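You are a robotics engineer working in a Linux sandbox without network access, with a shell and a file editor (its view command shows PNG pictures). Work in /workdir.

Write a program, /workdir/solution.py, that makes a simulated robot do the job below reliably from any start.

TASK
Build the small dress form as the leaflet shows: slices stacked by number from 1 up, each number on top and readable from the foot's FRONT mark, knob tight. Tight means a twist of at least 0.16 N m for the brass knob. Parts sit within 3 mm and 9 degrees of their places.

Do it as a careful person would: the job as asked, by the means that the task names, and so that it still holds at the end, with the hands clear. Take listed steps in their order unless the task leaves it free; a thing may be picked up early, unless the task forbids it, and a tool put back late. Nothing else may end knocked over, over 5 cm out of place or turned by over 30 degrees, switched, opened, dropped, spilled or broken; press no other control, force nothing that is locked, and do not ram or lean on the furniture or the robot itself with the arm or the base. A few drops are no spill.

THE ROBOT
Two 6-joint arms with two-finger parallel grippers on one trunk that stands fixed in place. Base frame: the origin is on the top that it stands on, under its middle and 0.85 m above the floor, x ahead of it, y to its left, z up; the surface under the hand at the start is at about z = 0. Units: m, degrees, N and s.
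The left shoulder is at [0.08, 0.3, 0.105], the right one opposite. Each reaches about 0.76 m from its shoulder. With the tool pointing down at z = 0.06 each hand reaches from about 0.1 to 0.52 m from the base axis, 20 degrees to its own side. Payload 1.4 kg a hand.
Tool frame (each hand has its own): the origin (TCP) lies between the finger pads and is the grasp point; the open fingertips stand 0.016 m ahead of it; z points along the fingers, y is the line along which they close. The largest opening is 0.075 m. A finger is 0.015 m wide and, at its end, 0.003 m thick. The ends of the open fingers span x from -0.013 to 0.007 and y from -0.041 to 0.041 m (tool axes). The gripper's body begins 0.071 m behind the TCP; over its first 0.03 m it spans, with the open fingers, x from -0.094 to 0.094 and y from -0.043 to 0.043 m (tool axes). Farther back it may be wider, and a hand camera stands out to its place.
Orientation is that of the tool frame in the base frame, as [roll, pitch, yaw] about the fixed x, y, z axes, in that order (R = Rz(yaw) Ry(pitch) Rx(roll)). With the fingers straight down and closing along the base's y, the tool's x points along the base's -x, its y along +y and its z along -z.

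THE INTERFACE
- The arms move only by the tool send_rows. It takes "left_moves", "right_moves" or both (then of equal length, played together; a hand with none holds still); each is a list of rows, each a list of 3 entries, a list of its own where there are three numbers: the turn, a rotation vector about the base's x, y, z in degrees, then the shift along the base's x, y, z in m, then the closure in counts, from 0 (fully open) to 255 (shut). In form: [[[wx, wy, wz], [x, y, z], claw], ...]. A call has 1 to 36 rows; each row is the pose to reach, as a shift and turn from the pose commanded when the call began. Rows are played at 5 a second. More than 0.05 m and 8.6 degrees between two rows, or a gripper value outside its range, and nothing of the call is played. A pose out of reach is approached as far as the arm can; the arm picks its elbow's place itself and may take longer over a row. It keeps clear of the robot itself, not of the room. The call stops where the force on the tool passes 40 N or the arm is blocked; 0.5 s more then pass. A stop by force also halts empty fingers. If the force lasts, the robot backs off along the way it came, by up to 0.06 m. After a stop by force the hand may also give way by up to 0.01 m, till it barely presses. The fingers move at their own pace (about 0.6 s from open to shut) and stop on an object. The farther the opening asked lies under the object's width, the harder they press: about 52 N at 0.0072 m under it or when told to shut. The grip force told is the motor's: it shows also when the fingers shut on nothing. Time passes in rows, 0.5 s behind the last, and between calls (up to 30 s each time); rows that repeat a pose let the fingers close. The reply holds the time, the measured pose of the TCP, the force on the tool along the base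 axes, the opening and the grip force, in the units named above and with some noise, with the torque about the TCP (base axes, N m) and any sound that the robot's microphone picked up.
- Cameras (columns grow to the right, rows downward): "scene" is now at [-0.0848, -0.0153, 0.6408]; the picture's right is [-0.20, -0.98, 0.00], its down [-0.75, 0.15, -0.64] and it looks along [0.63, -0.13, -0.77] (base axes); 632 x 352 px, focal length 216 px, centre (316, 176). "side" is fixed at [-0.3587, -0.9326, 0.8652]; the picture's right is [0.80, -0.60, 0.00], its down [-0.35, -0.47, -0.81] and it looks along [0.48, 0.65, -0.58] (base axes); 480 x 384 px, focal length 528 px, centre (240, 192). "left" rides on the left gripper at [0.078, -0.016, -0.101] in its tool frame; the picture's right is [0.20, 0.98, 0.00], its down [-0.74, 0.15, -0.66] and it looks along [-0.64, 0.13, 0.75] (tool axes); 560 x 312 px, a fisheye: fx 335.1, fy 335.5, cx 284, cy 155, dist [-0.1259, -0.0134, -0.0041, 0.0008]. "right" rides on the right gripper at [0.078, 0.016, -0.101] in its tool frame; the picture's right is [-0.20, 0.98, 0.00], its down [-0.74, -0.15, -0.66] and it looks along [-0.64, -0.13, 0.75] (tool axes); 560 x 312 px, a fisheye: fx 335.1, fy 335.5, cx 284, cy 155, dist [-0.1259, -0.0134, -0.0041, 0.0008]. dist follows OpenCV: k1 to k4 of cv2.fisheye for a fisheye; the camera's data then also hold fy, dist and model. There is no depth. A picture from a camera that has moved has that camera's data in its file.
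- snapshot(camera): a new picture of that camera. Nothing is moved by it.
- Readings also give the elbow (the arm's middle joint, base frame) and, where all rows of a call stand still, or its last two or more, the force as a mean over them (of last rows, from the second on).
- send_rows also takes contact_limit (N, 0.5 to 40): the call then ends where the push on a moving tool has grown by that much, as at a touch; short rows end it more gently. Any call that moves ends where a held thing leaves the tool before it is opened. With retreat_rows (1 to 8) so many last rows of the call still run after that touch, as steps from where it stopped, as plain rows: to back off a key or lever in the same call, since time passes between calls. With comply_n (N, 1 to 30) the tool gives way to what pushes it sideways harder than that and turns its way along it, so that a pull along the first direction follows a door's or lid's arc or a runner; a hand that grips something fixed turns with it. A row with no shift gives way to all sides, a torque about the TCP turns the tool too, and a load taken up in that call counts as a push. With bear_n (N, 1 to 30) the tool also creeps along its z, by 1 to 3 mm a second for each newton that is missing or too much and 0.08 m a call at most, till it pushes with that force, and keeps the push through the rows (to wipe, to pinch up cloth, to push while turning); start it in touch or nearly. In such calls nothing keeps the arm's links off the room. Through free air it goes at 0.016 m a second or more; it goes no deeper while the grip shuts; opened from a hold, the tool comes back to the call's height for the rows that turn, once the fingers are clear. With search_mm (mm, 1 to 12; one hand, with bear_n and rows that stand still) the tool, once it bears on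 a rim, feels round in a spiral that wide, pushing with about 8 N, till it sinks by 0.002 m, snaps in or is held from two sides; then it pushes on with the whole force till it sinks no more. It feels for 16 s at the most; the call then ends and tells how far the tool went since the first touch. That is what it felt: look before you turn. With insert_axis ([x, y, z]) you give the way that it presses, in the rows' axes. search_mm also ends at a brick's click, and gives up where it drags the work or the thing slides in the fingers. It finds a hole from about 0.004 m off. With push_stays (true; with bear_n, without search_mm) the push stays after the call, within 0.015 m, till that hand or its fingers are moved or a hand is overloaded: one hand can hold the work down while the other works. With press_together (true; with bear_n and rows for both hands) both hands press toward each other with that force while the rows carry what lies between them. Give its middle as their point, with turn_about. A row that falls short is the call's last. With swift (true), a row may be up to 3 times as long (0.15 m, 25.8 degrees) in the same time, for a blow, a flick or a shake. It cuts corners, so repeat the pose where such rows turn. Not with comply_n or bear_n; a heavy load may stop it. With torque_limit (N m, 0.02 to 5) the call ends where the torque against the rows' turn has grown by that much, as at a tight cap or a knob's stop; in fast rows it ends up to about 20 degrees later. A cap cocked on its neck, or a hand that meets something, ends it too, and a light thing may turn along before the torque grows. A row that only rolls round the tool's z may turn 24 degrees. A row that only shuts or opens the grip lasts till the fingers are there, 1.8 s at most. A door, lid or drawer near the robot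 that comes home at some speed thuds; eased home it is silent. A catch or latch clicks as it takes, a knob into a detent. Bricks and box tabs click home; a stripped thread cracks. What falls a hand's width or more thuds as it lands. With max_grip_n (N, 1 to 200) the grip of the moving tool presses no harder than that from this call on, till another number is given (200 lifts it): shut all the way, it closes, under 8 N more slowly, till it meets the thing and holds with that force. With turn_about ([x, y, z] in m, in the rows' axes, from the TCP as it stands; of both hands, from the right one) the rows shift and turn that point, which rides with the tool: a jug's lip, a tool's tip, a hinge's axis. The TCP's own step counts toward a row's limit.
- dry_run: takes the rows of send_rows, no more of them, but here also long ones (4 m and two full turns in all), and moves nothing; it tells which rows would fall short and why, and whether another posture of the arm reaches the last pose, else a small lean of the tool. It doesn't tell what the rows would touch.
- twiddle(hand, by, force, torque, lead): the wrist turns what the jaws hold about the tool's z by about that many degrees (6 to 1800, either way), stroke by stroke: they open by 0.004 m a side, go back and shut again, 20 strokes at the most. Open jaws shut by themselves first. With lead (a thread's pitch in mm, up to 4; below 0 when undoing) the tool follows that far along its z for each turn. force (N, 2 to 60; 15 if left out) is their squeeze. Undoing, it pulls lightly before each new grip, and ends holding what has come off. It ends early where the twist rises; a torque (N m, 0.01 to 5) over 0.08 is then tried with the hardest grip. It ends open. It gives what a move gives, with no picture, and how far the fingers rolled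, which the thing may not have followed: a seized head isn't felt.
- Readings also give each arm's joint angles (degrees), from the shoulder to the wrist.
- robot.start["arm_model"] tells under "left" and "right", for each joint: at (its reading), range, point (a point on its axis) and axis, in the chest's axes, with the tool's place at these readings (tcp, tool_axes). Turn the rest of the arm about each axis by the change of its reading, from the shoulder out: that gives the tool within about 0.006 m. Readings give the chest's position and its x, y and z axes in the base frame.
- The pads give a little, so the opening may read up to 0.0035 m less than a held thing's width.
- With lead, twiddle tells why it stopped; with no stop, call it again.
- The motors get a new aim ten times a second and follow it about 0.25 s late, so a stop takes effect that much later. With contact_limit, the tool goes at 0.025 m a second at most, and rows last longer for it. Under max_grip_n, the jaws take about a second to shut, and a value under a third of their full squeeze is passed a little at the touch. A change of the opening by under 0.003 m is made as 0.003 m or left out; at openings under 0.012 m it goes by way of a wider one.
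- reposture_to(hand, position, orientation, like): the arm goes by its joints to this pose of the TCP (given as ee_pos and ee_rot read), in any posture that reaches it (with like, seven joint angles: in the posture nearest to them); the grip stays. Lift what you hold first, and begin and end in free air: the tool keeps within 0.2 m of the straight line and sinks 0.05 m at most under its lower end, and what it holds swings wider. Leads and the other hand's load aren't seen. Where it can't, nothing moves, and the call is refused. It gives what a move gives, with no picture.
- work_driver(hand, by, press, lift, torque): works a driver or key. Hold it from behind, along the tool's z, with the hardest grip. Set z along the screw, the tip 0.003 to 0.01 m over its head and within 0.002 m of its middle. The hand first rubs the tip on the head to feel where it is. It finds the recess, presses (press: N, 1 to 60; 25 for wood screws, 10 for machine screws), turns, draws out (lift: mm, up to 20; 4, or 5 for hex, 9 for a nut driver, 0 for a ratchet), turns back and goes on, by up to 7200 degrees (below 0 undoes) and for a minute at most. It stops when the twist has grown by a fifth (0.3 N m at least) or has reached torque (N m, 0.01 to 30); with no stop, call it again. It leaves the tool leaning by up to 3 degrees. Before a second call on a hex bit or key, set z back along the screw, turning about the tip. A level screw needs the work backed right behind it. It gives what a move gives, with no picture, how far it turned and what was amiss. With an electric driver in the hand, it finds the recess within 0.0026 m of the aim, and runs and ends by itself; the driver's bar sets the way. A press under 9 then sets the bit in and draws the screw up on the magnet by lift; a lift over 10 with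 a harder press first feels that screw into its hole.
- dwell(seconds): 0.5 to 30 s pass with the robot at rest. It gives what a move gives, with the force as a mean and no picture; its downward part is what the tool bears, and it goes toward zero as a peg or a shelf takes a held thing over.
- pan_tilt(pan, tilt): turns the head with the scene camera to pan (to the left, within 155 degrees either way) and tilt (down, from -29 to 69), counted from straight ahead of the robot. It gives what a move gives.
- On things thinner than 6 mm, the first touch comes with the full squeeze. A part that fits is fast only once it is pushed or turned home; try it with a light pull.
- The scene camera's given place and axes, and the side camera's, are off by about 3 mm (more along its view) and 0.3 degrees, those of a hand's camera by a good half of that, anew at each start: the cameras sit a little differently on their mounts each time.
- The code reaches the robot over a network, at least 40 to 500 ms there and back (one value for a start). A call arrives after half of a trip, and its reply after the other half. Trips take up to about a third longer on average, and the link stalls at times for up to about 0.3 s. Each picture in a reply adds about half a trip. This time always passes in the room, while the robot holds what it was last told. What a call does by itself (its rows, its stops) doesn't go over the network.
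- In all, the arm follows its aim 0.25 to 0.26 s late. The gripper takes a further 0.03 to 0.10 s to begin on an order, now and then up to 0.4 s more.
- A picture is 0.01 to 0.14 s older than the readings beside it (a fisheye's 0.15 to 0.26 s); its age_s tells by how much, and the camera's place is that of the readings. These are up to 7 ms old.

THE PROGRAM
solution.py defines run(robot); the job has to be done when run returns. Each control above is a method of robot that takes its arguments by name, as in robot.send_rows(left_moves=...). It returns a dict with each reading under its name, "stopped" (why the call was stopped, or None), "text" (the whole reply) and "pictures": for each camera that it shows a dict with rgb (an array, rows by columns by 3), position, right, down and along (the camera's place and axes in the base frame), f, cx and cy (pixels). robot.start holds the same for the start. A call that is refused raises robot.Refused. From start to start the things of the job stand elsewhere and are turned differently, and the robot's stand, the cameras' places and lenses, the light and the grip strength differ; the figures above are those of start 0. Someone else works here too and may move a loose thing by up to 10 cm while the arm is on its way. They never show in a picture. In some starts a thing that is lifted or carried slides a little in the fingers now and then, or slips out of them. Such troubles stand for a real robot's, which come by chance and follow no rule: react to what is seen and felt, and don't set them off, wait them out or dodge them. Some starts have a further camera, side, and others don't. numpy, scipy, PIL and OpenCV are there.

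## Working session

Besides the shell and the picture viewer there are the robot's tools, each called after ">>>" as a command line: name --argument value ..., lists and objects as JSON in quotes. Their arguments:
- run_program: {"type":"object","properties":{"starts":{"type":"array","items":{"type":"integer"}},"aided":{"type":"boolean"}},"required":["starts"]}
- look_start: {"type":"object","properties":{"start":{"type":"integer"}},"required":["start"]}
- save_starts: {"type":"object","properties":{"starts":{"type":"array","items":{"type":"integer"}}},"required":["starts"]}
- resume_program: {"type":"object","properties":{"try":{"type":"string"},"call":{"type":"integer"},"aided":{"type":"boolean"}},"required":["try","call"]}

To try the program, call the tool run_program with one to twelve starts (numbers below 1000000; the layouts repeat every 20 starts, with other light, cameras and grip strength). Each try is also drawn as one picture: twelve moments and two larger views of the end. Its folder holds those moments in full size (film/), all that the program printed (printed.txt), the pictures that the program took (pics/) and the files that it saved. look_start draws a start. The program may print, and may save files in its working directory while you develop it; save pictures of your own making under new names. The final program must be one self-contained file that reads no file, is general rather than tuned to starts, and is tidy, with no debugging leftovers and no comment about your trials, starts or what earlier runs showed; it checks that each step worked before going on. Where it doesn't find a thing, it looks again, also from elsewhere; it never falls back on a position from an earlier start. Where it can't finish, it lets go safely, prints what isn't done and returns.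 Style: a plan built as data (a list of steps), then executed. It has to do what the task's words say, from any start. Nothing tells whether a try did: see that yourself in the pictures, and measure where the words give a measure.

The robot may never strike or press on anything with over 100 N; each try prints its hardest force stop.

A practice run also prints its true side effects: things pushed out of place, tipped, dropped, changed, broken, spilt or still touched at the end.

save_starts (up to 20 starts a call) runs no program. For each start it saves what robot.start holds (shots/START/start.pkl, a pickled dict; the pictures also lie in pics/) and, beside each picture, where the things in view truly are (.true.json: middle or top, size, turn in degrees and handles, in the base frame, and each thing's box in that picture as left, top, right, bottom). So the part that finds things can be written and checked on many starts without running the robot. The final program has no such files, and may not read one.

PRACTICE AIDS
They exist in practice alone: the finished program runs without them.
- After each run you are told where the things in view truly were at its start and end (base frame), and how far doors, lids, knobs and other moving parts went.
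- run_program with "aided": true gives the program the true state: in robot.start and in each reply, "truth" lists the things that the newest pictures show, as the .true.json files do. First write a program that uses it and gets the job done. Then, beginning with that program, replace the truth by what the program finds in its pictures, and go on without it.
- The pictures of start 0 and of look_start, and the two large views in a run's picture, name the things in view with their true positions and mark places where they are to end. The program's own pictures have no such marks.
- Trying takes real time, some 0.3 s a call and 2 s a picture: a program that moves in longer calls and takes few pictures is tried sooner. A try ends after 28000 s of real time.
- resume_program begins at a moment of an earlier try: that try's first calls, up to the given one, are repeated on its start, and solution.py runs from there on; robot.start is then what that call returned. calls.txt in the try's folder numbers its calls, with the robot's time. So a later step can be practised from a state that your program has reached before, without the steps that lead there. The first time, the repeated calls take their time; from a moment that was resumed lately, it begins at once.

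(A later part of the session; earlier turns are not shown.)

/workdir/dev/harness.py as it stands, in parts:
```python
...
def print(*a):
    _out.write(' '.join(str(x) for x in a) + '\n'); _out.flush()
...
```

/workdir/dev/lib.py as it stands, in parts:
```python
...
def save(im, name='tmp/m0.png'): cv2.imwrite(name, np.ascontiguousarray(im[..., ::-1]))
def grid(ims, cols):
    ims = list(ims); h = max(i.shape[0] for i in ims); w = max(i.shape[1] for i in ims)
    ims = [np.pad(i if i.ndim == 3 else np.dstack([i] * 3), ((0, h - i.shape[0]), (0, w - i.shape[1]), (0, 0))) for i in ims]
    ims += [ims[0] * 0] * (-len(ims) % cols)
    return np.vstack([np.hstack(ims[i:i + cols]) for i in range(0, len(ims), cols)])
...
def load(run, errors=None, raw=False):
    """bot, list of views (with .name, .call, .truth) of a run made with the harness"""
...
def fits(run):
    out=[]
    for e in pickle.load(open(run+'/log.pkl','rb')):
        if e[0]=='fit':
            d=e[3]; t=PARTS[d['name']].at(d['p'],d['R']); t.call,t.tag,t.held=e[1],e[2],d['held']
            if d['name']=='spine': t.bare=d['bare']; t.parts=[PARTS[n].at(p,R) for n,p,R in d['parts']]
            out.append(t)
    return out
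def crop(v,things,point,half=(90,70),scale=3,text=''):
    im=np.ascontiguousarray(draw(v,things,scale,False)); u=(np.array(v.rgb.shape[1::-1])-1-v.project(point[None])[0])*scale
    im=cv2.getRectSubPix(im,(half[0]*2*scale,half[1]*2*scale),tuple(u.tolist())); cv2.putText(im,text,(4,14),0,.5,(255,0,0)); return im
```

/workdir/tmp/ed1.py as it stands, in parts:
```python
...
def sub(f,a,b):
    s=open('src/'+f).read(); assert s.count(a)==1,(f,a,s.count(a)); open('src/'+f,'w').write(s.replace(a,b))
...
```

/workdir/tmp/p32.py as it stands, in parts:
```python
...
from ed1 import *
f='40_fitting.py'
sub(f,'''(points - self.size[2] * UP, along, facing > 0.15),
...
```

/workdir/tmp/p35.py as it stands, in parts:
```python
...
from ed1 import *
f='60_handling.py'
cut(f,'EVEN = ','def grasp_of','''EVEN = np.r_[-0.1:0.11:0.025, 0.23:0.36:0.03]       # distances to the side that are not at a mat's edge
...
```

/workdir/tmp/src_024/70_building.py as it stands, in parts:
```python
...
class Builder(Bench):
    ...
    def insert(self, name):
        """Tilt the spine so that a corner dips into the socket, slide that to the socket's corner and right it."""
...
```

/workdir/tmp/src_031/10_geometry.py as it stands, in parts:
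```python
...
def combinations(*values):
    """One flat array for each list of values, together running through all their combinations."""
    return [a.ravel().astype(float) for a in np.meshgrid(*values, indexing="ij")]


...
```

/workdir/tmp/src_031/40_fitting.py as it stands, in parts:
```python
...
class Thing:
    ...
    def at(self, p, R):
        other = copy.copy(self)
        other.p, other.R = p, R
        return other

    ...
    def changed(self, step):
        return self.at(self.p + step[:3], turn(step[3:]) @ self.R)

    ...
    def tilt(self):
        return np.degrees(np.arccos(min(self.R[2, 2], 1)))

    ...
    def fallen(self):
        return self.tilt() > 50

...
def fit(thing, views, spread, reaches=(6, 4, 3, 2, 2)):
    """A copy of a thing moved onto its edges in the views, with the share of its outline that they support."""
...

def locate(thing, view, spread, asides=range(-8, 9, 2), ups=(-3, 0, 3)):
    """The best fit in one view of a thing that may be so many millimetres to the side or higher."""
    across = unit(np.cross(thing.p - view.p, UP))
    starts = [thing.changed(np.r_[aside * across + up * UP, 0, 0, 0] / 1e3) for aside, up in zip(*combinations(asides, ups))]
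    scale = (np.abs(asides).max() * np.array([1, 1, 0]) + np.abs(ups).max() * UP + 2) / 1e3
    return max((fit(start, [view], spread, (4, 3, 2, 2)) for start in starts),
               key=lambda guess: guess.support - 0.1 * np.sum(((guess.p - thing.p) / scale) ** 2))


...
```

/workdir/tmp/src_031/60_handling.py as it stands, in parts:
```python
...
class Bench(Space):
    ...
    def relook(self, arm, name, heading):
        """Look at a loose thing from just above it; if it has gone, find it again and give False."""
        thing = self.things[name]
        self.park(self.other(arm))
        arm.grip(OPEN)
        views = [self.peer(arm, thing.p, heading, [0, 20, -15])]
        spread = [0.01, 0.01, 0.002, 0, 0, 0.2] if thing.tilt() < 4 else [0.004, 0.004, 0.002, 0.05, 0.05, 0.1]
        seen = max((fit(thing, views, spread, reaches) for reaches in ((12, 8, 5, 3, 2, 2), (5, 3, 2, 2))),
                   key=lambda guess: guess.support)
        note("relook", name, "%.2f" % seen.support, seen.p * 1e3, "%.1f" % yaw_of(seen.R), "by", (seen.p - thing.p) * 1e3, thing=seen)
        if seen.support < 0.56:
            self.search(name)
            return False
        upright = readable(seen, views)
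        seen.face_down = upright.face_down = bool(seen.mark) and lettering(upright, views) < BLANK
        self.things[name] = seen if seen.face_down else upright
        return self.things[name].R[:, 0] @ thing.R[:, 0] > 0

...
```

```bash
cd /workdir; ls runs/031_start414 | head -30; head -c 1500 runs/031_start414/calls.txt; echo; grep -n "relook slice 13\|found\|inspect\|carry slice 13" runs/031_start414/out.txt | cut -c1-220 | head -50
```

```text
calls.txt
film
film.png
log.pkl
out.txt
pics
printed.txt
solution.py
state0058.pkl
state0116.pkl
state0153.pkl
state0223.pkl
state0280.pkl
state0382.pkl
state0498.pkl
state0530.pkl
state0707.pkl
state0822.pkl
1 3.4 s send_rows
2 5.1 s send_rows
3 8.9 s send_rows
4 9.3 s snapshot
5 13.0 s send_rows
6 13.4 s snapshot
7 16.4 s send_rows
8 16.8 s snapshot
9 20.2 s send_rows
10 20.7 s snapshot
11 23.8 s send_rows
12 24.2 s snapshot
13 26.8 s send_rows
14 27.3 s snapshot
15 30.9 s send_rows
16 31.3 s snapshot
17 34.7 s send_rows
18 35.2 s snapshot
19 38.6 s send_rows
20 39.1 s snapshot
21 41.5 s send_rows
22 42.0 s snapshot
23 44.5 s send_rows
24 45.0 s snapshot
25 47.9 s send_rows
26 48.4 s snapshot
27 52.0 s send_rows
28 52.5 s snapshot
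29 55.6 s send_rows
30 56.1 s snapshot
31 59.6 s send_rows
32 60.1 s snapshot
33 62.7 s send_rows
34 63.1 s snapshot
35 68.3 s send_rows
36 68.7 s snapshot
37 72.2 s send_rows
38 72.7 s snapshot
39 75.9 s send_rows
40 76.4 s snapshot
41 79.2 s send_rows
42 79.6 s snapshot
43 83.8 s send_rows
44 84.3 s snapshot
45 88.1 s send_rows
46 88.6 s snapshot
47 91.6 s send_rows
48 92.0 s snapshot
49 94.8 s send_rows
50 95.2 s snapshot
51 98.6 s send_rows
52 99.1 s snapshot
53 102.6 s send_rows
54 103.0 s snapshot
55 106.4 s send_rows
56 106.8 s snapshot
57 109.6 s send_rows
58 110.0 s snapshot
59 123.5 s send_rows
60 125.1 s send_rows
61 133.1 s send_rows
62 133.6 s snapshot
63 137.9 s send_rows
64 138.5 s snapshot
65 143.6 s send_rows
66 144.1 s snapshot
67 148.1 s send_rows
68 148.5 s snapshot
69 151.4 s send_rows
70 151.9 s snapshot
71 155.5 s send_rows
72 155.9 s snapshot
73 160.1 s send_rows
74 160.5 s snapshot
75 164.7 s send_rows
76 165.2 s snapshot
77 16
3:#58 found {'hem': 0.97, 'slice 2': 0.97, 'neck': 0.97, 'slice 5': 0.93, 'column': 0.91, 'cap': 0.89, 'slice 11': 0.87, 'foot': 0.86, 'slice 9': 0.86, 'knob': 0.8}
7:#116 found {'slice 4': 0.99, 'slice 8': 0.99, 'slice 6': 0.98, 'slice 1': 0.97, 'slice 7': 0.97, 'slice 13': 0.96, 'slice 3': 0.96, 'slice 10': 0.96, 'slice 12': 0.92, 'foot': 0.86, 'knob': 0.56, 'neck': 0.52}
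73:#228 carry slice 13 left merit 8.0 heading -91 lean -0 roll 0 to yaw -89
74:#231 relook slice 13 0.98 [389.81 282.7   20.07] -91.0 by [0.26 0.27 0.64]
80:#247 relook slice 13 0.48 [148.79  32.    32.73] -83.4 by [-1.97  0.28 -2.61]
81:#262 found {'slice 13': 0.72}
82:#269 inspect slice 13 [151.37  32.72  29.74] ['0.42 tilt 99', '0.34 tilt 86', '0.29 tilt 93', '0.45 tilt 82', '0.94 tilt 0']
83:#273 relook slice 13 0.63 [149.52  31.57  31.26] -85.7 by [-1.3  -0.03 -4.13]
93:#300 found {'slice 13': 0.55, 'knob': 0.51}
94:#307 inspect slice 13 [213.27  45.88   5.45] ['0.28 tilt 94', '0.35 tilt 89', '0.31 tilt 91', '0.28 tilt 94', '0.88 tilt 0']
96:#311 carry slice 13 left merit -4.5 heading -82 lean 25 roll 0 to yaw -89
97:#314 relook slice 13 0.85 [211.2   43.86  12.03] -81.6 by [-0.06 -0.21 -0.34]
102:#329 relook slice 13 0.91 [147.6   27.94  34.25] -87.7 by [-2.53 -3.66 -1.12]
106:#352 found {'slice 13': 0.99, 'knob': 0.85}
108:#355 carry slice 13 right merit 8.0 heading 97 lean 0 roll 0 to yaw -89
109:#358 relook slice 13 1.00 [ 184.49 -102.7    10.36] -83.0 by [-0.2  -0.25 -0.37]
116:#374 relook slice 13 0.98 [149.02  27.38  34.37] -89.4 by [ 0.61 -0.68 -1.87]
127:#401 found {'slice 13': 0.79, 'knob': 0.65}
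128:#407 inspect slice 13 [176.49  67.49   6.36] ['0.34 tilt 86', '0.33 tilt 91', '0.34 tilt 89', '0.30 tilt 85', '0.92 tilt 0']
130:#411 carry slice 13 left merit -4.7 heading -64 lean 25 roll -0 to yaw -89
131:#414 relook slice 13 0.98 [175.82  67.67  10.87] -64.2 by [-0.44  1.5  -1.23]
137:#430 relook slice 13 0.52 [149.46  33.21  28.28] -85.1 by [-0.13  0.24 -6.93]
138:#445 found {'slice 13': 0.64}
139:#452 inspect slice 13 [150.67  32.    28.77] ['0.31 tilt 91', '0.32 tilt 85', '0.39 tilt 86', '0.46 tilt 83', '0.95 tilt 0']
140:#456 relook slice 13 0.49 [149.01  32.32  28.31] -85.2 by [-0.65  0.92 -7.61]
141:#471 found {'slice 13': 0.86}
142:#475 relook slice 13 0.57 [148.36  31.34  29.64] -85.4 by [-1.07 -0.22 -5.5 ]
180:#550 found {'slice 5': 0.71, 'knob': 0.69, 'column': 0.55}
181:#557 inspect slice 5 [200.01  77.73   6.5 ] ['0.30 tilt 93', '0.30 tilt 96', '0.31 tilt 92', '0.16 tilt 91']
182:#570 found {'slice 6': 1.0, 'slice 5': 0.99, 'slice 4': 0.79, 'slice 8': 0.73, 'slice 13': 0.64, 'knob': 0.58}
186:#590 found {'slice 7': 0.97, 'slice 12': 0.94, 'slice 4': 0.93, 'slice 8': 0.91, 'slice 6': 0.75, 'slice 1': 0.71}
187:#603 found {'slice 6': 0.97, 'slice 7': 0.81, 'slice 12': 0.72, 'slice 1': 0.66, 'slice 13': 0.57, 'knob': 0.54}
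188:#617 found {'slice 8': 0.96, 'slice 4': 0.95, 'slice 6': 0.94, 'knob': 0.82, 'slice 5': 0.79, 'slice 7': 0.58}
189:#624 inspect slice 5 [200.28  77.03   4.43] ['0.27 tilt 93', '0.25 tilt 93', '0.32 tilt 91', '0.25 tilt 88']
190:#637 found {'slice 1': 0.76, 'slice 3': 0.75, 'slice 7': 0.72, 'knob': 0.52}
191:#651 found {'slice 10': 0.82, 'slice 8': 0.78}
192:#665 found {'slice 11': 0.86, 'slice 9': 0.78}
193:#679 found {'slice 11': 0.86}
194:#692 found {'hem': 0.78, 'neck': 0.72, 'slice 2': 0.68}
195:#706 found {'hem': 0.81, 'neck': 0.79}
196:stack slice 5: the slice 5 was not found
202:#726 found {'slice 12': 0.94, 'slice 7': 0.91, 'slice 8': 0.81, 'slice 6': 0.8, 'slice 1': 0.79, 'slice 4': 0.76}
203:#740 found {'slice 12': 0.81, 'slice 7': 0.79, 'slice 1': 0.77, 'slice 6': 0.68}
204:#754 found {'slice 6': 0.93, 'slice 5': 0.81, 'slice 4': 0.76, 'slice 8': 0.72, 'knob': 0.67}
```

```bash
cd /workdir; python dev/w3.py 031_start414 247 430 456; cat src/50_planning.py
```

```text
# ---------------------------------------------------------------- free paths

EFFORT = np.array([1.0, 1.0, 1.0, 0.6, 0.6, 0.4])       # how much a degree of each joint counts on a path
BODY = [[0.0, 0.0, 0.05, 0.7], [0.06, 0.3, 0.075, 0.18], [0.06, -0.3, 0.075, 0.18]]     # neck and shoulders, as posts
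BENCH = np.array([[-0.15, -0.56], [0.54, 0.51]])        # corners of the work area; things may stand around it
HEADROOM = 0.42                                         # above this, the arms may leave the work area
FLOOR = 0.035                                           # paths stay above whatever lies on the bench
CORNERS = [[0.43, y, 0.12, 0.3] for y in (-0.48, 0.48)]  # left alone until they have been looked at

# Boxes (lower and upper corner) around the fixtures at the work area's edge: a bin, a press with its
# bed, anvil, ram and lever, and the tray of a machine.
FIXTURES = np.array([[[-0.2, -0.7, -1], [0.17, -0.465, 0.1]], [[0.3, -0.7, -1], [0.6, -0.47, 0.023]],
                     [[0.325, -0.7, -1], [0.435, -0.477, 0.043]], [[0.35, -0.7, -1], [0.6, -0.508, 0.25]],
                     [[0.3, -0.7, 0.25], [0.39, -0.51, 0.34]], [[0.245, -0.7, 0.32], [0.335, -0.505, 0.435]],
                     [[0.488, -0.363, -1], [0.6, -0.252, 0.028]]])


def to_fixtures(points):
    """From each point to the nearest fixture; negative inside one."""
    outside = np.maximum(FIXTURES[:, 0] - points[..., None, :], points[..., None, :] - FIXTURES[:, 1])
    return (np.linalg.norm(np.maximum(outside, 0), axis=-1) + np.minimum(outside.max(-1), 0)).min(-1)


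class Space:
    """What the arms keep clear of: the bench, the things on it, the surroundings and each other."""

    def __init__(self, bot):
        self.bot, self.things, self.unknown = bot, {}, CORNERS
        self.chance = np.random.default_rng(0)

    def other(self, arm):
        return self.bot.right if arm is self.bot.left else self.bot.left

    def gaps(self, points, but=()):
        """From each point to the nearest thing or to the surroundings."""
        posts = np.vstack(BODY + self.unknown + [thing.posts() for name, thing in self.things.items() if name not in but])
        aside = np.linalg.norm(points[..., None, :2] - posts[:, :2], axis=-1) - posts[:, 2]
        above = points[..., None, 2] - posts[:, 3]
        to_posts = np.where((aside > 0) & (above > 0), np.hypot(aside, above), np.maximum(aside, above)).min(-1)
        inside = np.minimum(points[..., :2] - BENCH[0], BENCH[1] - points[..., :2]).min(-1)
        return np.min([to_posts, to_fixtures(points), np.maximum(inside, points[..., 2] - HEADROOM)], 0)

    def clearance(self, arm, qs, width=None, but=(), floor=FLOOR):
        """The least gap at each set of joint angles."""
        centres, radii = arm.balls(np.atleast_2d(qs), arm.width() if width is None else width)
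        other = self.other(arm)
        theirs, their_radii = other.balls(other.aim[None], other.width())
        to_other = (np.linalg.norm(centres[:, :, None] - theirs[0], axis=3) - their_radii).min(2) - 0.02
        return (np.min([self.gaps(centres, but), to_other, centres[..., 2] - floor], 0) - radii).min(1)

    def room_at(self, arm, p, R, **how):
        """Joint angles and clearances of many tool poses; minus one for those out of reach."""
        qs, gaps = arm.true.solve(p, R), np.full(len(p), -1.0)
        reached = arm.room(qs) > 4
        if reached.any():
            gaps[reached] = self.clearance(arm, qs[reached], **how)
        return qs, gaps

    def route(self, arm, goal, margin):
        """A free path to joint angles: the lowest plain one, else from two random trees that grow toward each other."""
        ends = np.array([arm.aim, goal])
        at_ends = self.clearance(arm, ends) - 0.003

        def toward(a, b):
            """The free part of a straight path, and whether that is all of it."""
            qs = np.linspace(a, b, int(np.abs((b - a) * EFFORT).max() / 2) + 2)
            away = np.linalg.norm((qs[:, None] - ends) * EFFORT, axis=2)
            free = self.clearance(arm, qs) > np.minimum(margin, (at_ends + 0.0006 * away).min(1))
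            return qs[:None if free.all() else max(free.argmin(), 1)], free.all()

        def grow(tree, target):
            path = min(tree, key=lambda path: np.linalg.norm((path[-1] - target) * EFFORT))
            qs, arrived = toward(path[-1], target)
            tree.append(np.vstack([path, qs[1:]]))
            return arrived

        p, R = arm.true.forward(ends)
        for rise in (0, 0.03, 0.06, 0.1):
            stops = np.vstack([ends[0], arm.true.solve(p + rise * UP, R, ends), goal]) if rise else ends
            if arm.room(stops).min() > 0:
                legs = [toward(a, b) for a, b in zip(stops, stops[1:])]
                if all(arrived for _, arrived in legs):
                    return np.vstack([qs for qs, _ in legs])
        trees, target = [[ends[:1]], [ends[1:]]], goal
        for attempt in range(300):
            first, second = trees[attempt % 2], trees[1 - attempt % 2]
            grow(first, target)
            if grow(second, first[-1][-1]):
                break
            target = ends[0] + self.chance.uniform(-0.2, 1.2) * (goal - ends[0])
            target = np.clip(target + self.chance.normal(size=6) * self.chance.uniform(5, 35), *arm.range)
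        else:
            return None
        path = np.vstack([trees[0][-1], trees[1][-1][::-1]])
        for _ in range(40):
            a, b = np.sort(self.chance.integers(len(path), size=2))
            qs, arrived = toward(path[a], path[b])
            path = np.vstack([path[:a], qs, path[b + 1:]]) if arrived else path
        return path

    def travel(self, arm, goal, settle=False):
        if arm.room(goal) < 1:
            raise Trouble("the %s hand cannot reach" % arm.name)
        arm.trim = np.zeros(6)
        for margin in (0.025, 0.014):
            path = self.route(arm, goal, margin)
            if path is not None:
                return arm.follow([*path[2:-1:2], goal], settle)
        note("stuck", arm.aim, goal, self.clearance(arm, np.array([arm.aim, goal])))
        raise Trouble("no free path for the %s arm" % arm.name)

    def reach(self, arm, p, R, settle=False):
        self.travel(arm, arm.true.solve(p, R), settle)

    def park(self, arm):
        p, R = np.array([0.27, 0.3 * arm.side, 0.17]), tool(0.0, 10.0)
        if np.linalg.norm(arm.pose()[0] - p) > 0.03:
            self.reach(arm, p, R)

    def peer(self, arm, point, heading, leans):
        """A close view of a point, from as near to a heading as the hand has room."""
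        swing, lean, far = combinations([0, 10, -10, 20, -20, 30, -30, 45, -45, 90, -90, 180], leans, [0.075, 0.1, 0.13])
        R = tool(heading + swing, lean)
        qs, gaps = self.room_at(arm, point + 0.02 * R[..., 0] - far[:, None] * R[..., 2], R)
        self.travel(arm, qs[np.argmax(np.minimum(gaps, 0.015))])
        return arm.look()

    def vantages(self, arm, points, count):
        """Postures from which the camera sees the points steeply, closely and from all sides."""
        eye, need, chosen = copy.copy(arm.eye), np.ones(len(points)), []
        for sector in np.linspace(-1, 1, count) * min(100, 18 * count):
            targets = points[self.chance.choice(len(points), 300, p=need / need.sum())]
            swing, lean, roll, far = self.chance.uniform([-35, -30, -0.3, 0.16], [35, 20, 0.3, 0.28], (300, 4)).T
            R = tool(arm.true.azimuth(targets) + sector + swing, lean) @ turn(roll[:, None] * [1, 0, 0])
            p = targets - R @ arm.mount[0] - far[:, None] * (R @ unit(np.array([-0.4, 0, 1])))
            qs, gaps = self.room_at(arm, p, R)
            options = []
            for q in qs[gaps > 0.03][:40]:
                eye.p, eye.R = arm.camera(q, arm.errors)
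                options.append((eye.quality(points), q))
            if options:
                quality, q = max(options, key=lambda option: option[0] @ need)
                need = need * (1 - 0.7 * quality)
                chosen.append(q)
        return chosen
```

View /workdir/tmp/m0.png

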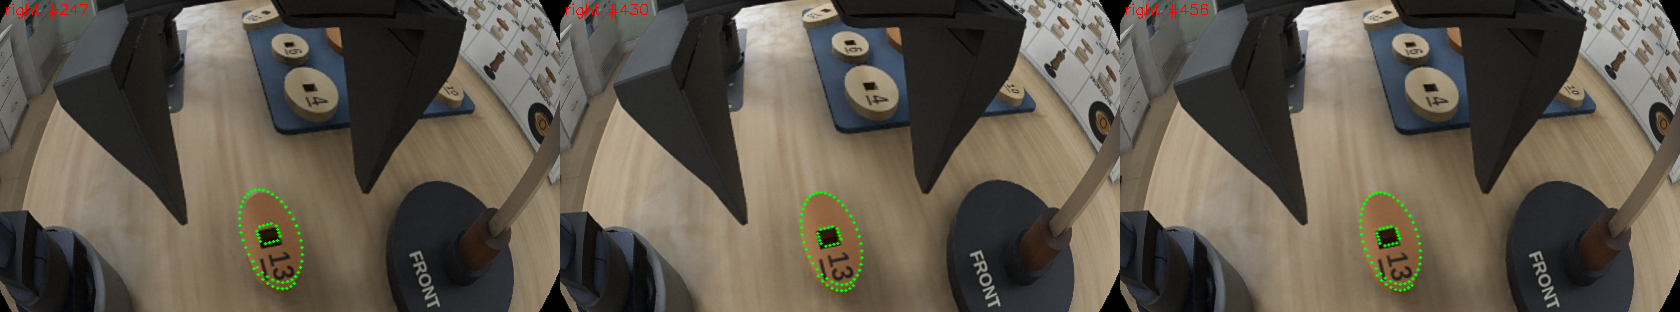

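```bash
cd /workdir; cat > dev/c1.py <<'E'
from lib import *
run='031_start414'; b,V=load('runs/'+run); F=fits('runs/'+run); ims=[]
for c in (247,430,456,374):
    v=[v for v in V if v.call<=c][-1]; t=[t for t in F if t.call==c][0]
    ims.append(crop(v,[],t.p,(50,65),4,str(c))); ims.append(crop(v,[t],t.p,(50,65),4,str(c)))
    t0=t.at(np.r_[t.p[:2],.0355],t.R)
    for sp in ([0.01,0.01,0.002,0,0,0.2],[0.01,0.01,0.002,0.05,0.05,0.2],[0.01,0.01,0.004,0.1,0.1,0.2]):
        out=[]
        for r in ((12,8,5,3,2,2),(5,3,2,2)):
            s=fit(t0,[v],sp,r); out.append('%.2f z%.1f t%.1f'%(s.support,s.p[2]*1e3,s.tilt()))
        s=locate(t0,v,sp,(-4,0,4),(-4,0,4)); out.append('loc %.2f z%.1f t%.1f'%(s.support,s.p[2]*1e3,s.tilt()))
        print(c,sp,out)
save(grid(ims,4))
E
python dev/c1.py
```

```text
247 [0.01, 0.01, 0.002, 0, 0, 0.2] ['0.45 z28.9 t0.0', '0.52 z33.7 t0.0', 'loc 0.52 z33.6 t0.0']
247 [0.01, 0.01, 0.002, 0.05, 0.05, 0.2] ['0.70 z32.9 t8.2', '0.70 z32.8 t8.1', 'loc 0.73 z32.3 t7.7']
247 [0.01, 0.01, 0.004, 0.1, 0.1, 0.2] ['0.70 z32.4 t8.5', '0.71 z32.9 t8.6', 'loc 0.72 z32.5 t8.4']
430 [0.01, 0.01, 0.002, 0, 0, 0.2] ['0.52 z28.4 t0.0', '0.50 z34.8 t0.0', 'loc 0.47 z35.2 t0.0']
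430 [0.01, 0.01, 0.002, 0.05, 0.05, 0.2] ['0.71 z33.1 t8.4', '0.71 z33.0 t8.1', 'loc 0.71 z32.4 t8.2']
430 [0.01, 0.01, 0.004, 0.1, 0.1, 0.2] ['0.71 z33.3 t9.3', '0.71 z32.9 t8.9', 'loc 0.71 z33.2 t9.2']
456 [0.01, 0.01, 0.002, 0, 0, 0.2] ['0.48 z28.5 t0.0', '0.48 z34.9 t0.0', 'loc 0.47 z35.0 t0.0']
456 [0.01, 0.01, 0.002, 0.05, 0.05, 0.2] ['0.71 z33.1 t8.4', '0.60 z33.8 t6.7', 'loc 0.71 z32.1 t8.0']
456 [0.01, 0.01, 0.004, 0.1, 0.1, 0.2] ['0.71 z33.0 t8.9', '0.73 z32.2 t7.7', 'loc 0.71 z32.7 t8.9']
374 [0.01, 0.01, 0.002, 0, 0, 0.2] ['0.48 z27.5 t0.0', '0.98 z34.4 t0.0', 'loc 0.98 z34.5 t0.0']
374 [0.01, 0.01, 0.002, 0.05, 0.05, 0.2] ['0.70 z32.2 t7.8', '0.97 z34.2 t0.2', 'loc 0.98 z33.8 t0.4']
374 [0.01, 0.01, 0.004, 0.1, 0.1, 0.2] ['0.97 z34.2 t0.4', '0.98 z34.2 t0.2', 'loc 0.98 z34.1 t0.2']
```

View /workdir/tmp/m0.png

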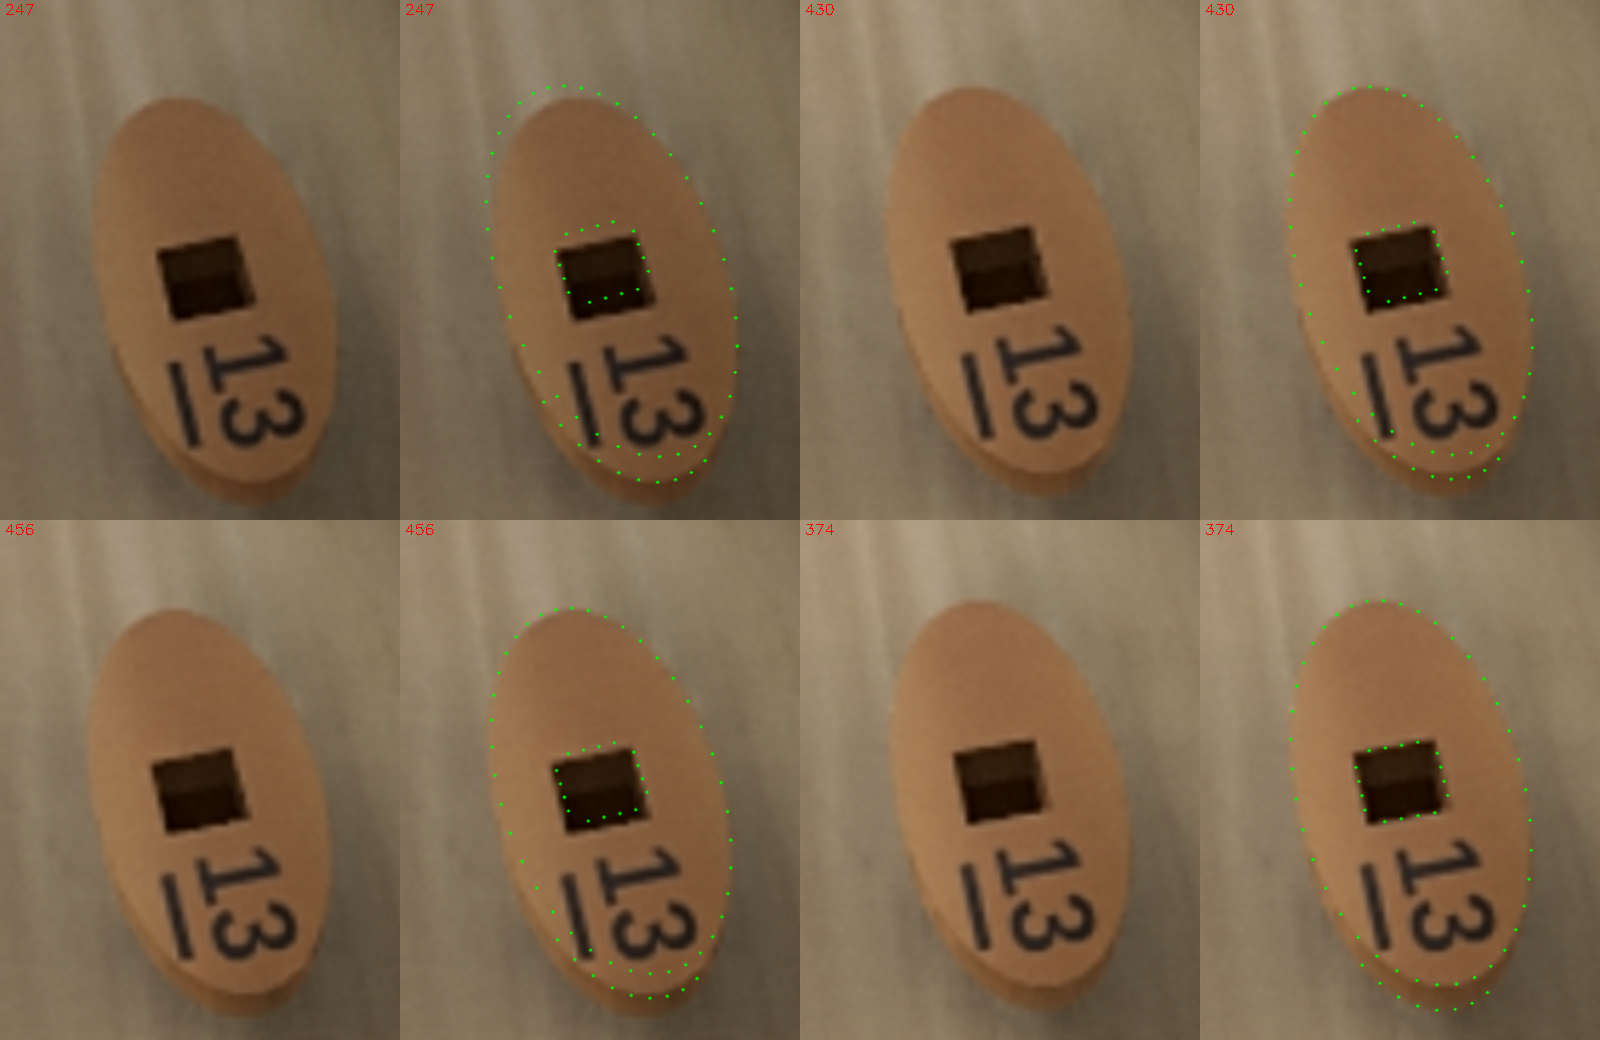

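```bash
cd /workdir; cat > dev/c2.py <<'E'
from lib import *
import re,time
tot=0;better=0
for run in sys.argv[1:]:
    b,V=load(run); F={t.call:t for t in fits(run) if t.tag=='relook'}
    for line in open(run+'/out.txt'):
        m=re.match(r'#(\d+) relook (.*?) (\d\.\d\d) \[(.*?)\] (\S+) by \[(.*?)\]',line)
        if not m: continue
        c=int(m[1]); t=F[c]; by=np.array(m[6].split(),float)/1e3; v=[v for v in V if v.call<=c][-1]
        if t.fallen(): continue
        t0=t.at(t.p-by,t.R); sp=[0.01,0.01,0.002,0,0,0.2] if t.tilt()<4 else [0.004,0.004,0.002,0.05,0.05,0.1]
        c0=time.process_time()
        fs=[fit(t0,[v],sp,(12,8,5,3,2,2))]+[fit(t0.changed(np.r_[x,y,0,0,0,0]),[v],sp,(5,3,2,2)) for x,y in zip(*combinations(*[(-0.0035,0,0.0035)]*2))]
        s=max(fs,key=lambda g:g.support); tot+=1
        d=(s.p-t.p)*1e3
        if np.linalg.norm(d)>1.0 or float(m[3])<0.62: print(run[5:],c,t.name,'old',m[3],'new %.2f'%s.support,'d',d,'by',(s.p-t0.p)*1e3)
print(tot,'cpu',time.process_time()-c0)
E
(python dev/c2.py runs/029_start* > tmp/c2a.txt &  python dev/c2.py runs/031_start* > tmp/c2b.txt; wait); cat tmp/c2a.txt tmp/c2b.txt | cut -c1-150
```

```text
029_start200 608 slice 7 old 0.05 new 0.07 d [ 0.03 -0.08 -4.64] by [0.05 5.08 1.24]
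029_start203 242 hem old 0.14 new 0.20 d [ 1.62  2.86 -1.61] by [-1.76  3.95 -4.08]
029_start204 357 slice 2 old 0.14 new 0.14 d [ 0.54  0.36 -0.65] by [ 0.4  -5.2   4.68]
029_start207 120 foot old 0.28 new 0.35 d [ 4.55  1.1  -0.94] by [ 3.06  1.05 -0.07]
029_start207 580 knob old 0.03 new 0.06 d [-0.38 -0.55  0.3 ] by [-1.13 -1.16 -0.26]
029_start216 464 knob old 0.15 new 0.27 d [-3.41  1.98  1.6 ] by [-3.13  2.82 -0.09]
029_start218 266 hem old 0.92 new 0.96 d [ 0.18  0.84 -0.95] by [-0.62 -1.55 -1.61]
540 cpu 0.02947655899999546
031_start408 174 knob old 0.72 new 0.72 d [ 0.02  0.51 -0.88] by [ 0.3  -0.29  0.2 ]
031_start409 572 knob old 0.57 new 0.61 d [-0.04 -0.27  1.21] by [ 1.01 -1.04  2.46]
031_start414 247 slice 13 old 0.48 new 0.98 d [-0.01 -3.88  1.65] by [-1.98 -3.6  -0.96]
031_start414 273 slice 13 old 0.63 new 0.98 d [-0.51 -2.41  3.51] by [-1.81 -2.44 -0.62]
031_start414 430 slice 13 old 0.52 new 0.98 d [-0.92 -4.29  5.9 ] by [-1.05 -4.05 -1.03]
031_start414 456 slice 13 old 0.49 new 0.97 d [-0.95 -4.87  6.25] by [-1.6  -3.95 -1.36]
031_start414 475 slice 13 old 0.57 new 0.98 d [-0.68 -3.35  4.83] by [-1.75 -3.57 -0.67]
031_start414 577 slice 5 old 0.17 new 0.22 d [ 3.79 -0.36 -1.07] by [ 3.82 -0.07 -3.11]
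031_start415 392 hem old 0.14 new 0.22 d [-5.48 -9.76 -6.87] by [-3.36 -3.31  2.19]
031_start419 171 knob old 0.00 new 0.02 d [-2.58 -0.38 -0.41] by [-2.94 -3.35 -0.03]
291 cpu 0.028991498999999976
```

```bash
cd /workdir; python - <<'E'
import sys; sys.path.insert(0,'dev')
from ed1 import *
sub('60_handling.py','''        seen = max((fit(thing, views, spread, reaches) for reaches in ((12, 8, 5, 3, 2, 2), (5, 3, 2, 2))),
                   key=lambda guess: guess.support)
''','''        seen = refit(thing, views, spread)
''')
sub('40_fitting.py','''def locate(thing''','''def refit(thing, views, spread):
    """The best fit of a thing that may lie some millimetres off in any level direction."""
    starts = [thing.changed(np.r_[x, y, 0, 0, 0, 0]) for x, y in zip(*combinations(*[(0, -0.0035, 0.0035)] * 2))]
    fits = [fit(thing, views, spread, (12, 8, 5, 3, 2, 2))] + [fit(start, views, spread, (5, 3, 2, 2)) for start in starts]
    return max(fits, key=lambda guess: guess.support)


def locate(thing''')
E
ls -t dev | head -8; cat dev/$(ls -t dev | grep -v "^c[0-9]\|pycache" | head -1); for s in 401 405 414 417; do echo == $s; grep -n "inspect slice\|was not found\|DROP\|drop" runs/031_start$s/out.txt | cut -c1-170; done
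```

```text
c2.py
c1.py
harness.py
e31.py
b7.py
b6.py
b4.py
b5.py


# ---- development harness (not part of the final program)
import pickle, time, traceback, os
np.set_printoptions(precision=2, suppress=True, linewidth=220)
_out = open('out.txt', 'w'); LOG = []; TRUTH = {}; COUNT = [0]
_print = print
def print(*a):
    _out.write(' '.join(str(x) for x in a) + '\n'); _out.flush()
_call = Bot.call
def _logged(self, control, **kw):
    r = _call(self, control, **kw); COUNT[0] += 1
    if 'truth' in r: TRUTH['now'] = r['truth']
    if r.get('stopped'): print('   !! stop', COUNT[0], r['stopped'])
    for k in r:
        if k not in TRUTH['keys'] and k not in ('taken', 'truth', 'stops so far') and 'joints allow' not in k and 'mean force' not in k: print('   !! note', COUNT[0], k, ':', str(r[k])[:200])
    LOG.append(('call', COUNT[0], control, {k: v for k, v in r.items() if k not in ('pictures', 'text')}))
    if control == 'snapshot' and kw['camera'] in ('scene', 'side'):
        LOG.append(('fixed', COUNT[0], kw['camera'], {k: v for k, v in r['pictures'][kw['camera']].items() if k != 'rgb'}))
    return r
Bot.call = _logged
_look = Arm.look
def _looked(self, *a, **k):
    v = _look(self, *a, **k)
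    LOG.append(('view', COUNT[0], self.name, dict(links=v.joints, width=self.width(), errors=self.errors.copy())))
    return v
Arm.look = _looked
def state(arm, tag=''):
    r = arm.bot.reading; p, R = arm.pose(); pa, Ra = arm.true.forward(arm.aim)
    print(tag, '#%d' % COUNT[0], 't', r['time'], arm.name, 'at', p * 1e3, 'err', (p - pa) * 1e3, np.degrees(rotvec(R @ Ra.T)), 'F', r[arm.name + '_force'], r[arm.name + '_moment'], 'w', r[arm.name + '_gripper_width'], r[arm.name + '_grasp_force'])
def truth(i, tag='', quiet=False):
    t = TRUTH['now'][i]
    if not quiet: print('   truth', tag, t['name'], t['centre'], t['yaw'], t['tilt'])
    return np.array(t['centre']), t['yaw']
class _P(pickle.Pickler):
    def persistent_id(self, o):
        if isinstance(o, type) and globals().get(o.__name__) is o and o.__module__ == __name__: return o.__name__
class _U(pickle.Unpickler):
    def persistent_load(self, n): return globals()[n]
_follow = Arm.follow
def _followed(self, aims, settle=False, **k):
    _follow(self, aims, settle, **k)
    if settle: LOG.append(('settle', COUNT[0], self.name, dict(aim=self.aim, command=self.command, motors=self.motors(), joints=self.joints(), load=self.load)))
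Arm.follow = _followed
def checkpoint(bot, extra=None):
    robot, bot.robot = bot.robot, None
    with open('state%04d.pkl' % COUNT[0], 'wb') as f: _P(f).dump((bot, extra, COUNT[0], LOG[0]))
    bot.robot = robot
    print('== checkpoint', COUNT[0])
def restore(robot, run, call):
    bot, extra, COUNT[0], LOG[0] = _U(open('/workdir/runs/%s/state%04d.pkl' % (run, call), 'rb')).load()
    TRUTH['keys'] = set(LOG[0][1])
    bot.robot = robot
    return bot, extra
def guarded(f):
    def run(robot):
        TRUTH['now'] = robot.start.get('truth'); TRUTH['keys'] = set(robot.start)
        LOG.append(('start', {k: v for k, v in robot.start.items()}))
        try: f(robot)
        except Exception: print(traceback.format_exc())
        finally: pickle.dump(LOG, open('log.pkl', 'wb'))
    return run
CAL = {13: ([0,-0.22,0.31,3.5,-0.72,-4.53,-0.96,1.18,0.02,0.12,-0.21,0.01,17.8,-1.46,-6.51,0.1,-1.09], [0.01,0.5,-0.36,0.38,0.87,-0.13,-1.05,-0.33,-1.19,-0.04,-0.19,0.01,2.06,2.73,-2.28,0.1,-1.1]),
       10: ([0.01,0.37,-0.65,-1.56,1.43,0.68,1.78,-1.34,-3.52,0.11,-0.22,0.04,-7.27,-3.44,-2.74,0.1,-1.1], [0.01,0.36,-0.17,0.19,2.02,0.81,0.35,2.07,-4.16,0.04,-0.19,-0.07,1.99,5.3,-2.24,0.1,-1.1])}
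def calibrated(robot):
    b = Bot(robot); n = 13 if robot.start['truth'][0]['yaw'] == -84 else 10
    for a, e in zip((b.left, b.right), CAL[n]): a.correct(np.array(e, float))
    return b
NAMES = ['foot', 'spine', 'column', 'hem'] + ['slice %d' % i for i in range(1, 13)]
def note(*a, thing=None, held=None):
    print('#%d' % COUNT[0], *a)
    t = thing if thing is not None else held
    if t is not None: LOG.append(('fit', COUNT[0], a[0], dict(name=t.name, p=t.p, R=t.R, held=held is not None, bare=getattr(t, 'bare', 0), parts=[(x.name, x.p, x.R) for x in getattr(t, 'parts', ())])))
== 401
61:DROP #219 column move 1 row 3 [151.15  24.79 102.59] lean 57
107:DROP #315 hem move 1 row 3 [148.43  23.89  87.93] lean 57
148:DROP #397 slice 10 move 1 row 3 [384.84 189.01  71.52] lean 0
168:DROP #448 slice 10 move 2 row 2 [172.74  64.87 163.43] lean 57
185:#506 inspect slice 10 [408.88   1.73   6.09] ['0.30 tilt 89', '0.31 tilt 91', '0.36 tilt 87', '0.33 tilt 89']
231:DROP #604 slice 4 move 1 row 3 [147.69  22.14  87.68] lean 57
247:#661 inspect slice 4 [314.13  88.65   5.25] ['0.34 tilt 91', '0.39 tilt 88', '0.38 tilt 91', '0.31 tilt 88', '0.95 tilt 0']
260:DROP #692 slice 4 move 2 row 5 [174.18  38.49 220.33] lean 57
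268:#720 inspect slice 4 [145.73  58.71  19.94] ['0.33 tilt 90', '0.38 tilt 96', '0.35 tilt 91', '0.34 tilt 90', '0.93 tilt 34']
310:#825 inspect slice 4 [309.85  89.59   7.63] ['0.39 tilt 93', '0.27 tilt 87', '0.37 tilt 88', '0.36 tilt 87', '0.97 tilt 0']
== 405
38:DROP #165 knob move 1 row 3 [ 390.41 -358.41   74.86] lean -0
63:DROP #220 column move 2 row 5 [391.66 -78.43 193.6 ] lean -0
117:DROP #324 slice 13 move 1 row 3 [153.59  25.02  89.84] lean 57
125:#353 inspect slice 13 [210.93  35.11   9.18] ['0.34 tilt 95', '0.21 tilt 90', '0.19 tilt 90', '0.24 tilt 90']
127:#373 inspect slice 13 [210.78  34.01   7.1 ] ['0.22 tilt 88', '0.32 tilt 92', '0.31 tilt 89', '0.23 tilt 87', '0.88 tilt 0']
150:#460 inspect slice 13 [302.27  87.45   8.52] ['0.30 tilt 92', '0.39 tilt 86', '0.42 tilt 91', '0.30 tilt 87', '0.97 tilt 0']
188:DROP #527 slice 4 move 1 row 3 [222.43 184.14  77.94] lean 0
196:#554 inspect slice 4 [226.6  183.29  16.87] ['0.30 tilt 90', '0.23 tilt 88', '0.37 tilt 98', '0.27 tilt 89', '0.99 tilt 0']
210:DROP #584 slice 4 move 2 row 9 [248.7   20.17 312.16] lean 57
218:#611 inspect slice 4 [299.44 131.61  22.03] ['0.26 tilt 93', '0.27 tilt 87', '0.27 tilt 90', '0.37 tilt 92', '0.93 tilt 29']
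229:#650 inspect slice 4 [308.38  89.27   7.93] ['0.20 tilt 92', '0.28 tilt 92', '0.23 tilt 90', '0.18 tilt 89', '0.95 tilt 0']
== 414
82:#269 inspect slice 13 [151.37  32.72  29.74] ['0.42 tilt 99', '0.34 tilt 86', '0.29 tilt 93', '0.45 tilt 82', '0.94 tilt 0']
86:DROP #278 slice 13 move 1 row 3 [152.28  26.44  85.19] lean 57
94:#307 inspect slice 13 [213.27  45.88   5.45] ['0.28 tilt 94', '0.35 tilt 89', '0.31 tilt 91', '0.28 tilt 94', '0.88 tilt 0']
120:DROP #380 slice 13 move 2 row 6 [205.52  46.06 246.12] lean 57
128:#407 inspect slice 13 [176.49  67.49   6.36] ['0.34 tilt 86', '0.33 tilt 91', '0.34 tilt 89', '0.30 tilt 85', '0.92 tilt 0']
139:#452 inspect slice 13 [150.67  32.    28.77] ['0.31 tilt 91', '0.32 tilt 85', '0.39 tilt 86', '0.46 tilt 83', '0.95 tilt 0']
173:DROP #528 slice 5 move 2 row 6 [217.1   67.2  279.13] lean 57
181:#557 inspect slice 5 [200.01  77.73   6.5 ] ['0.30 tilt 93', '0.30 tilt 96', '0.31 tilt 92', '0.16 tilt 91']
189:#624 inspect slice 5 [200.28  77.03   4.43] ['0.27 tilt 93', '0.25 tilt 93', '0.32 tilt 91', '0.25 tilt 88']
196:stack slice 5: the slice 5 was not found
== 417
112:DROP #314 slice 11 move 2 row 4 [ 373.9  -169.51  199.51] lean -0
134:DROP #364 slice 11 move 2 row 2 [166.81  29.01 202.05] lean 57
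142:#392 inspect slice 11 [190.07  43.96  24.06] ['0.95 tilt 90', '0.96 tilt 90', '0.43 tilt 88', '0.96 tilt 90']
146:#418 inspect slice 11 [216.    61.9    7.49] ['0.15 tilt 88', '0.18 tilt 90', '0.18 tilt 93', '0.14 tilt 92']
162:#486 inspect slice 11 [356.55  84.93   5.6 ] ['0.19 tilt 94', '0.15 tilt 89', '0.13 tilt 91', '0.18 tilt 88', '0.92 tilt 1']
215:DROP #583 slice 2 move 2 row 4 [160.21  14.97 195.08] lean 57
231:stack slice 2: the slice 2 was not found
244:#826 inspect slice 2 [ 224.49 -247.85   33.81] ['0.16 tilt 87', '0.19 tilt 91', '0.21 tilt 88', '0.18 tilt 92']
247:stack slice 2: the slice 2 was not found
254:#882 inspect slice 2 [215.25  38.44  17.12] ['0.16 tilt 91', '0.20 tilt 90', '0.31 tilt 93', '0.21 tilt 92']
```

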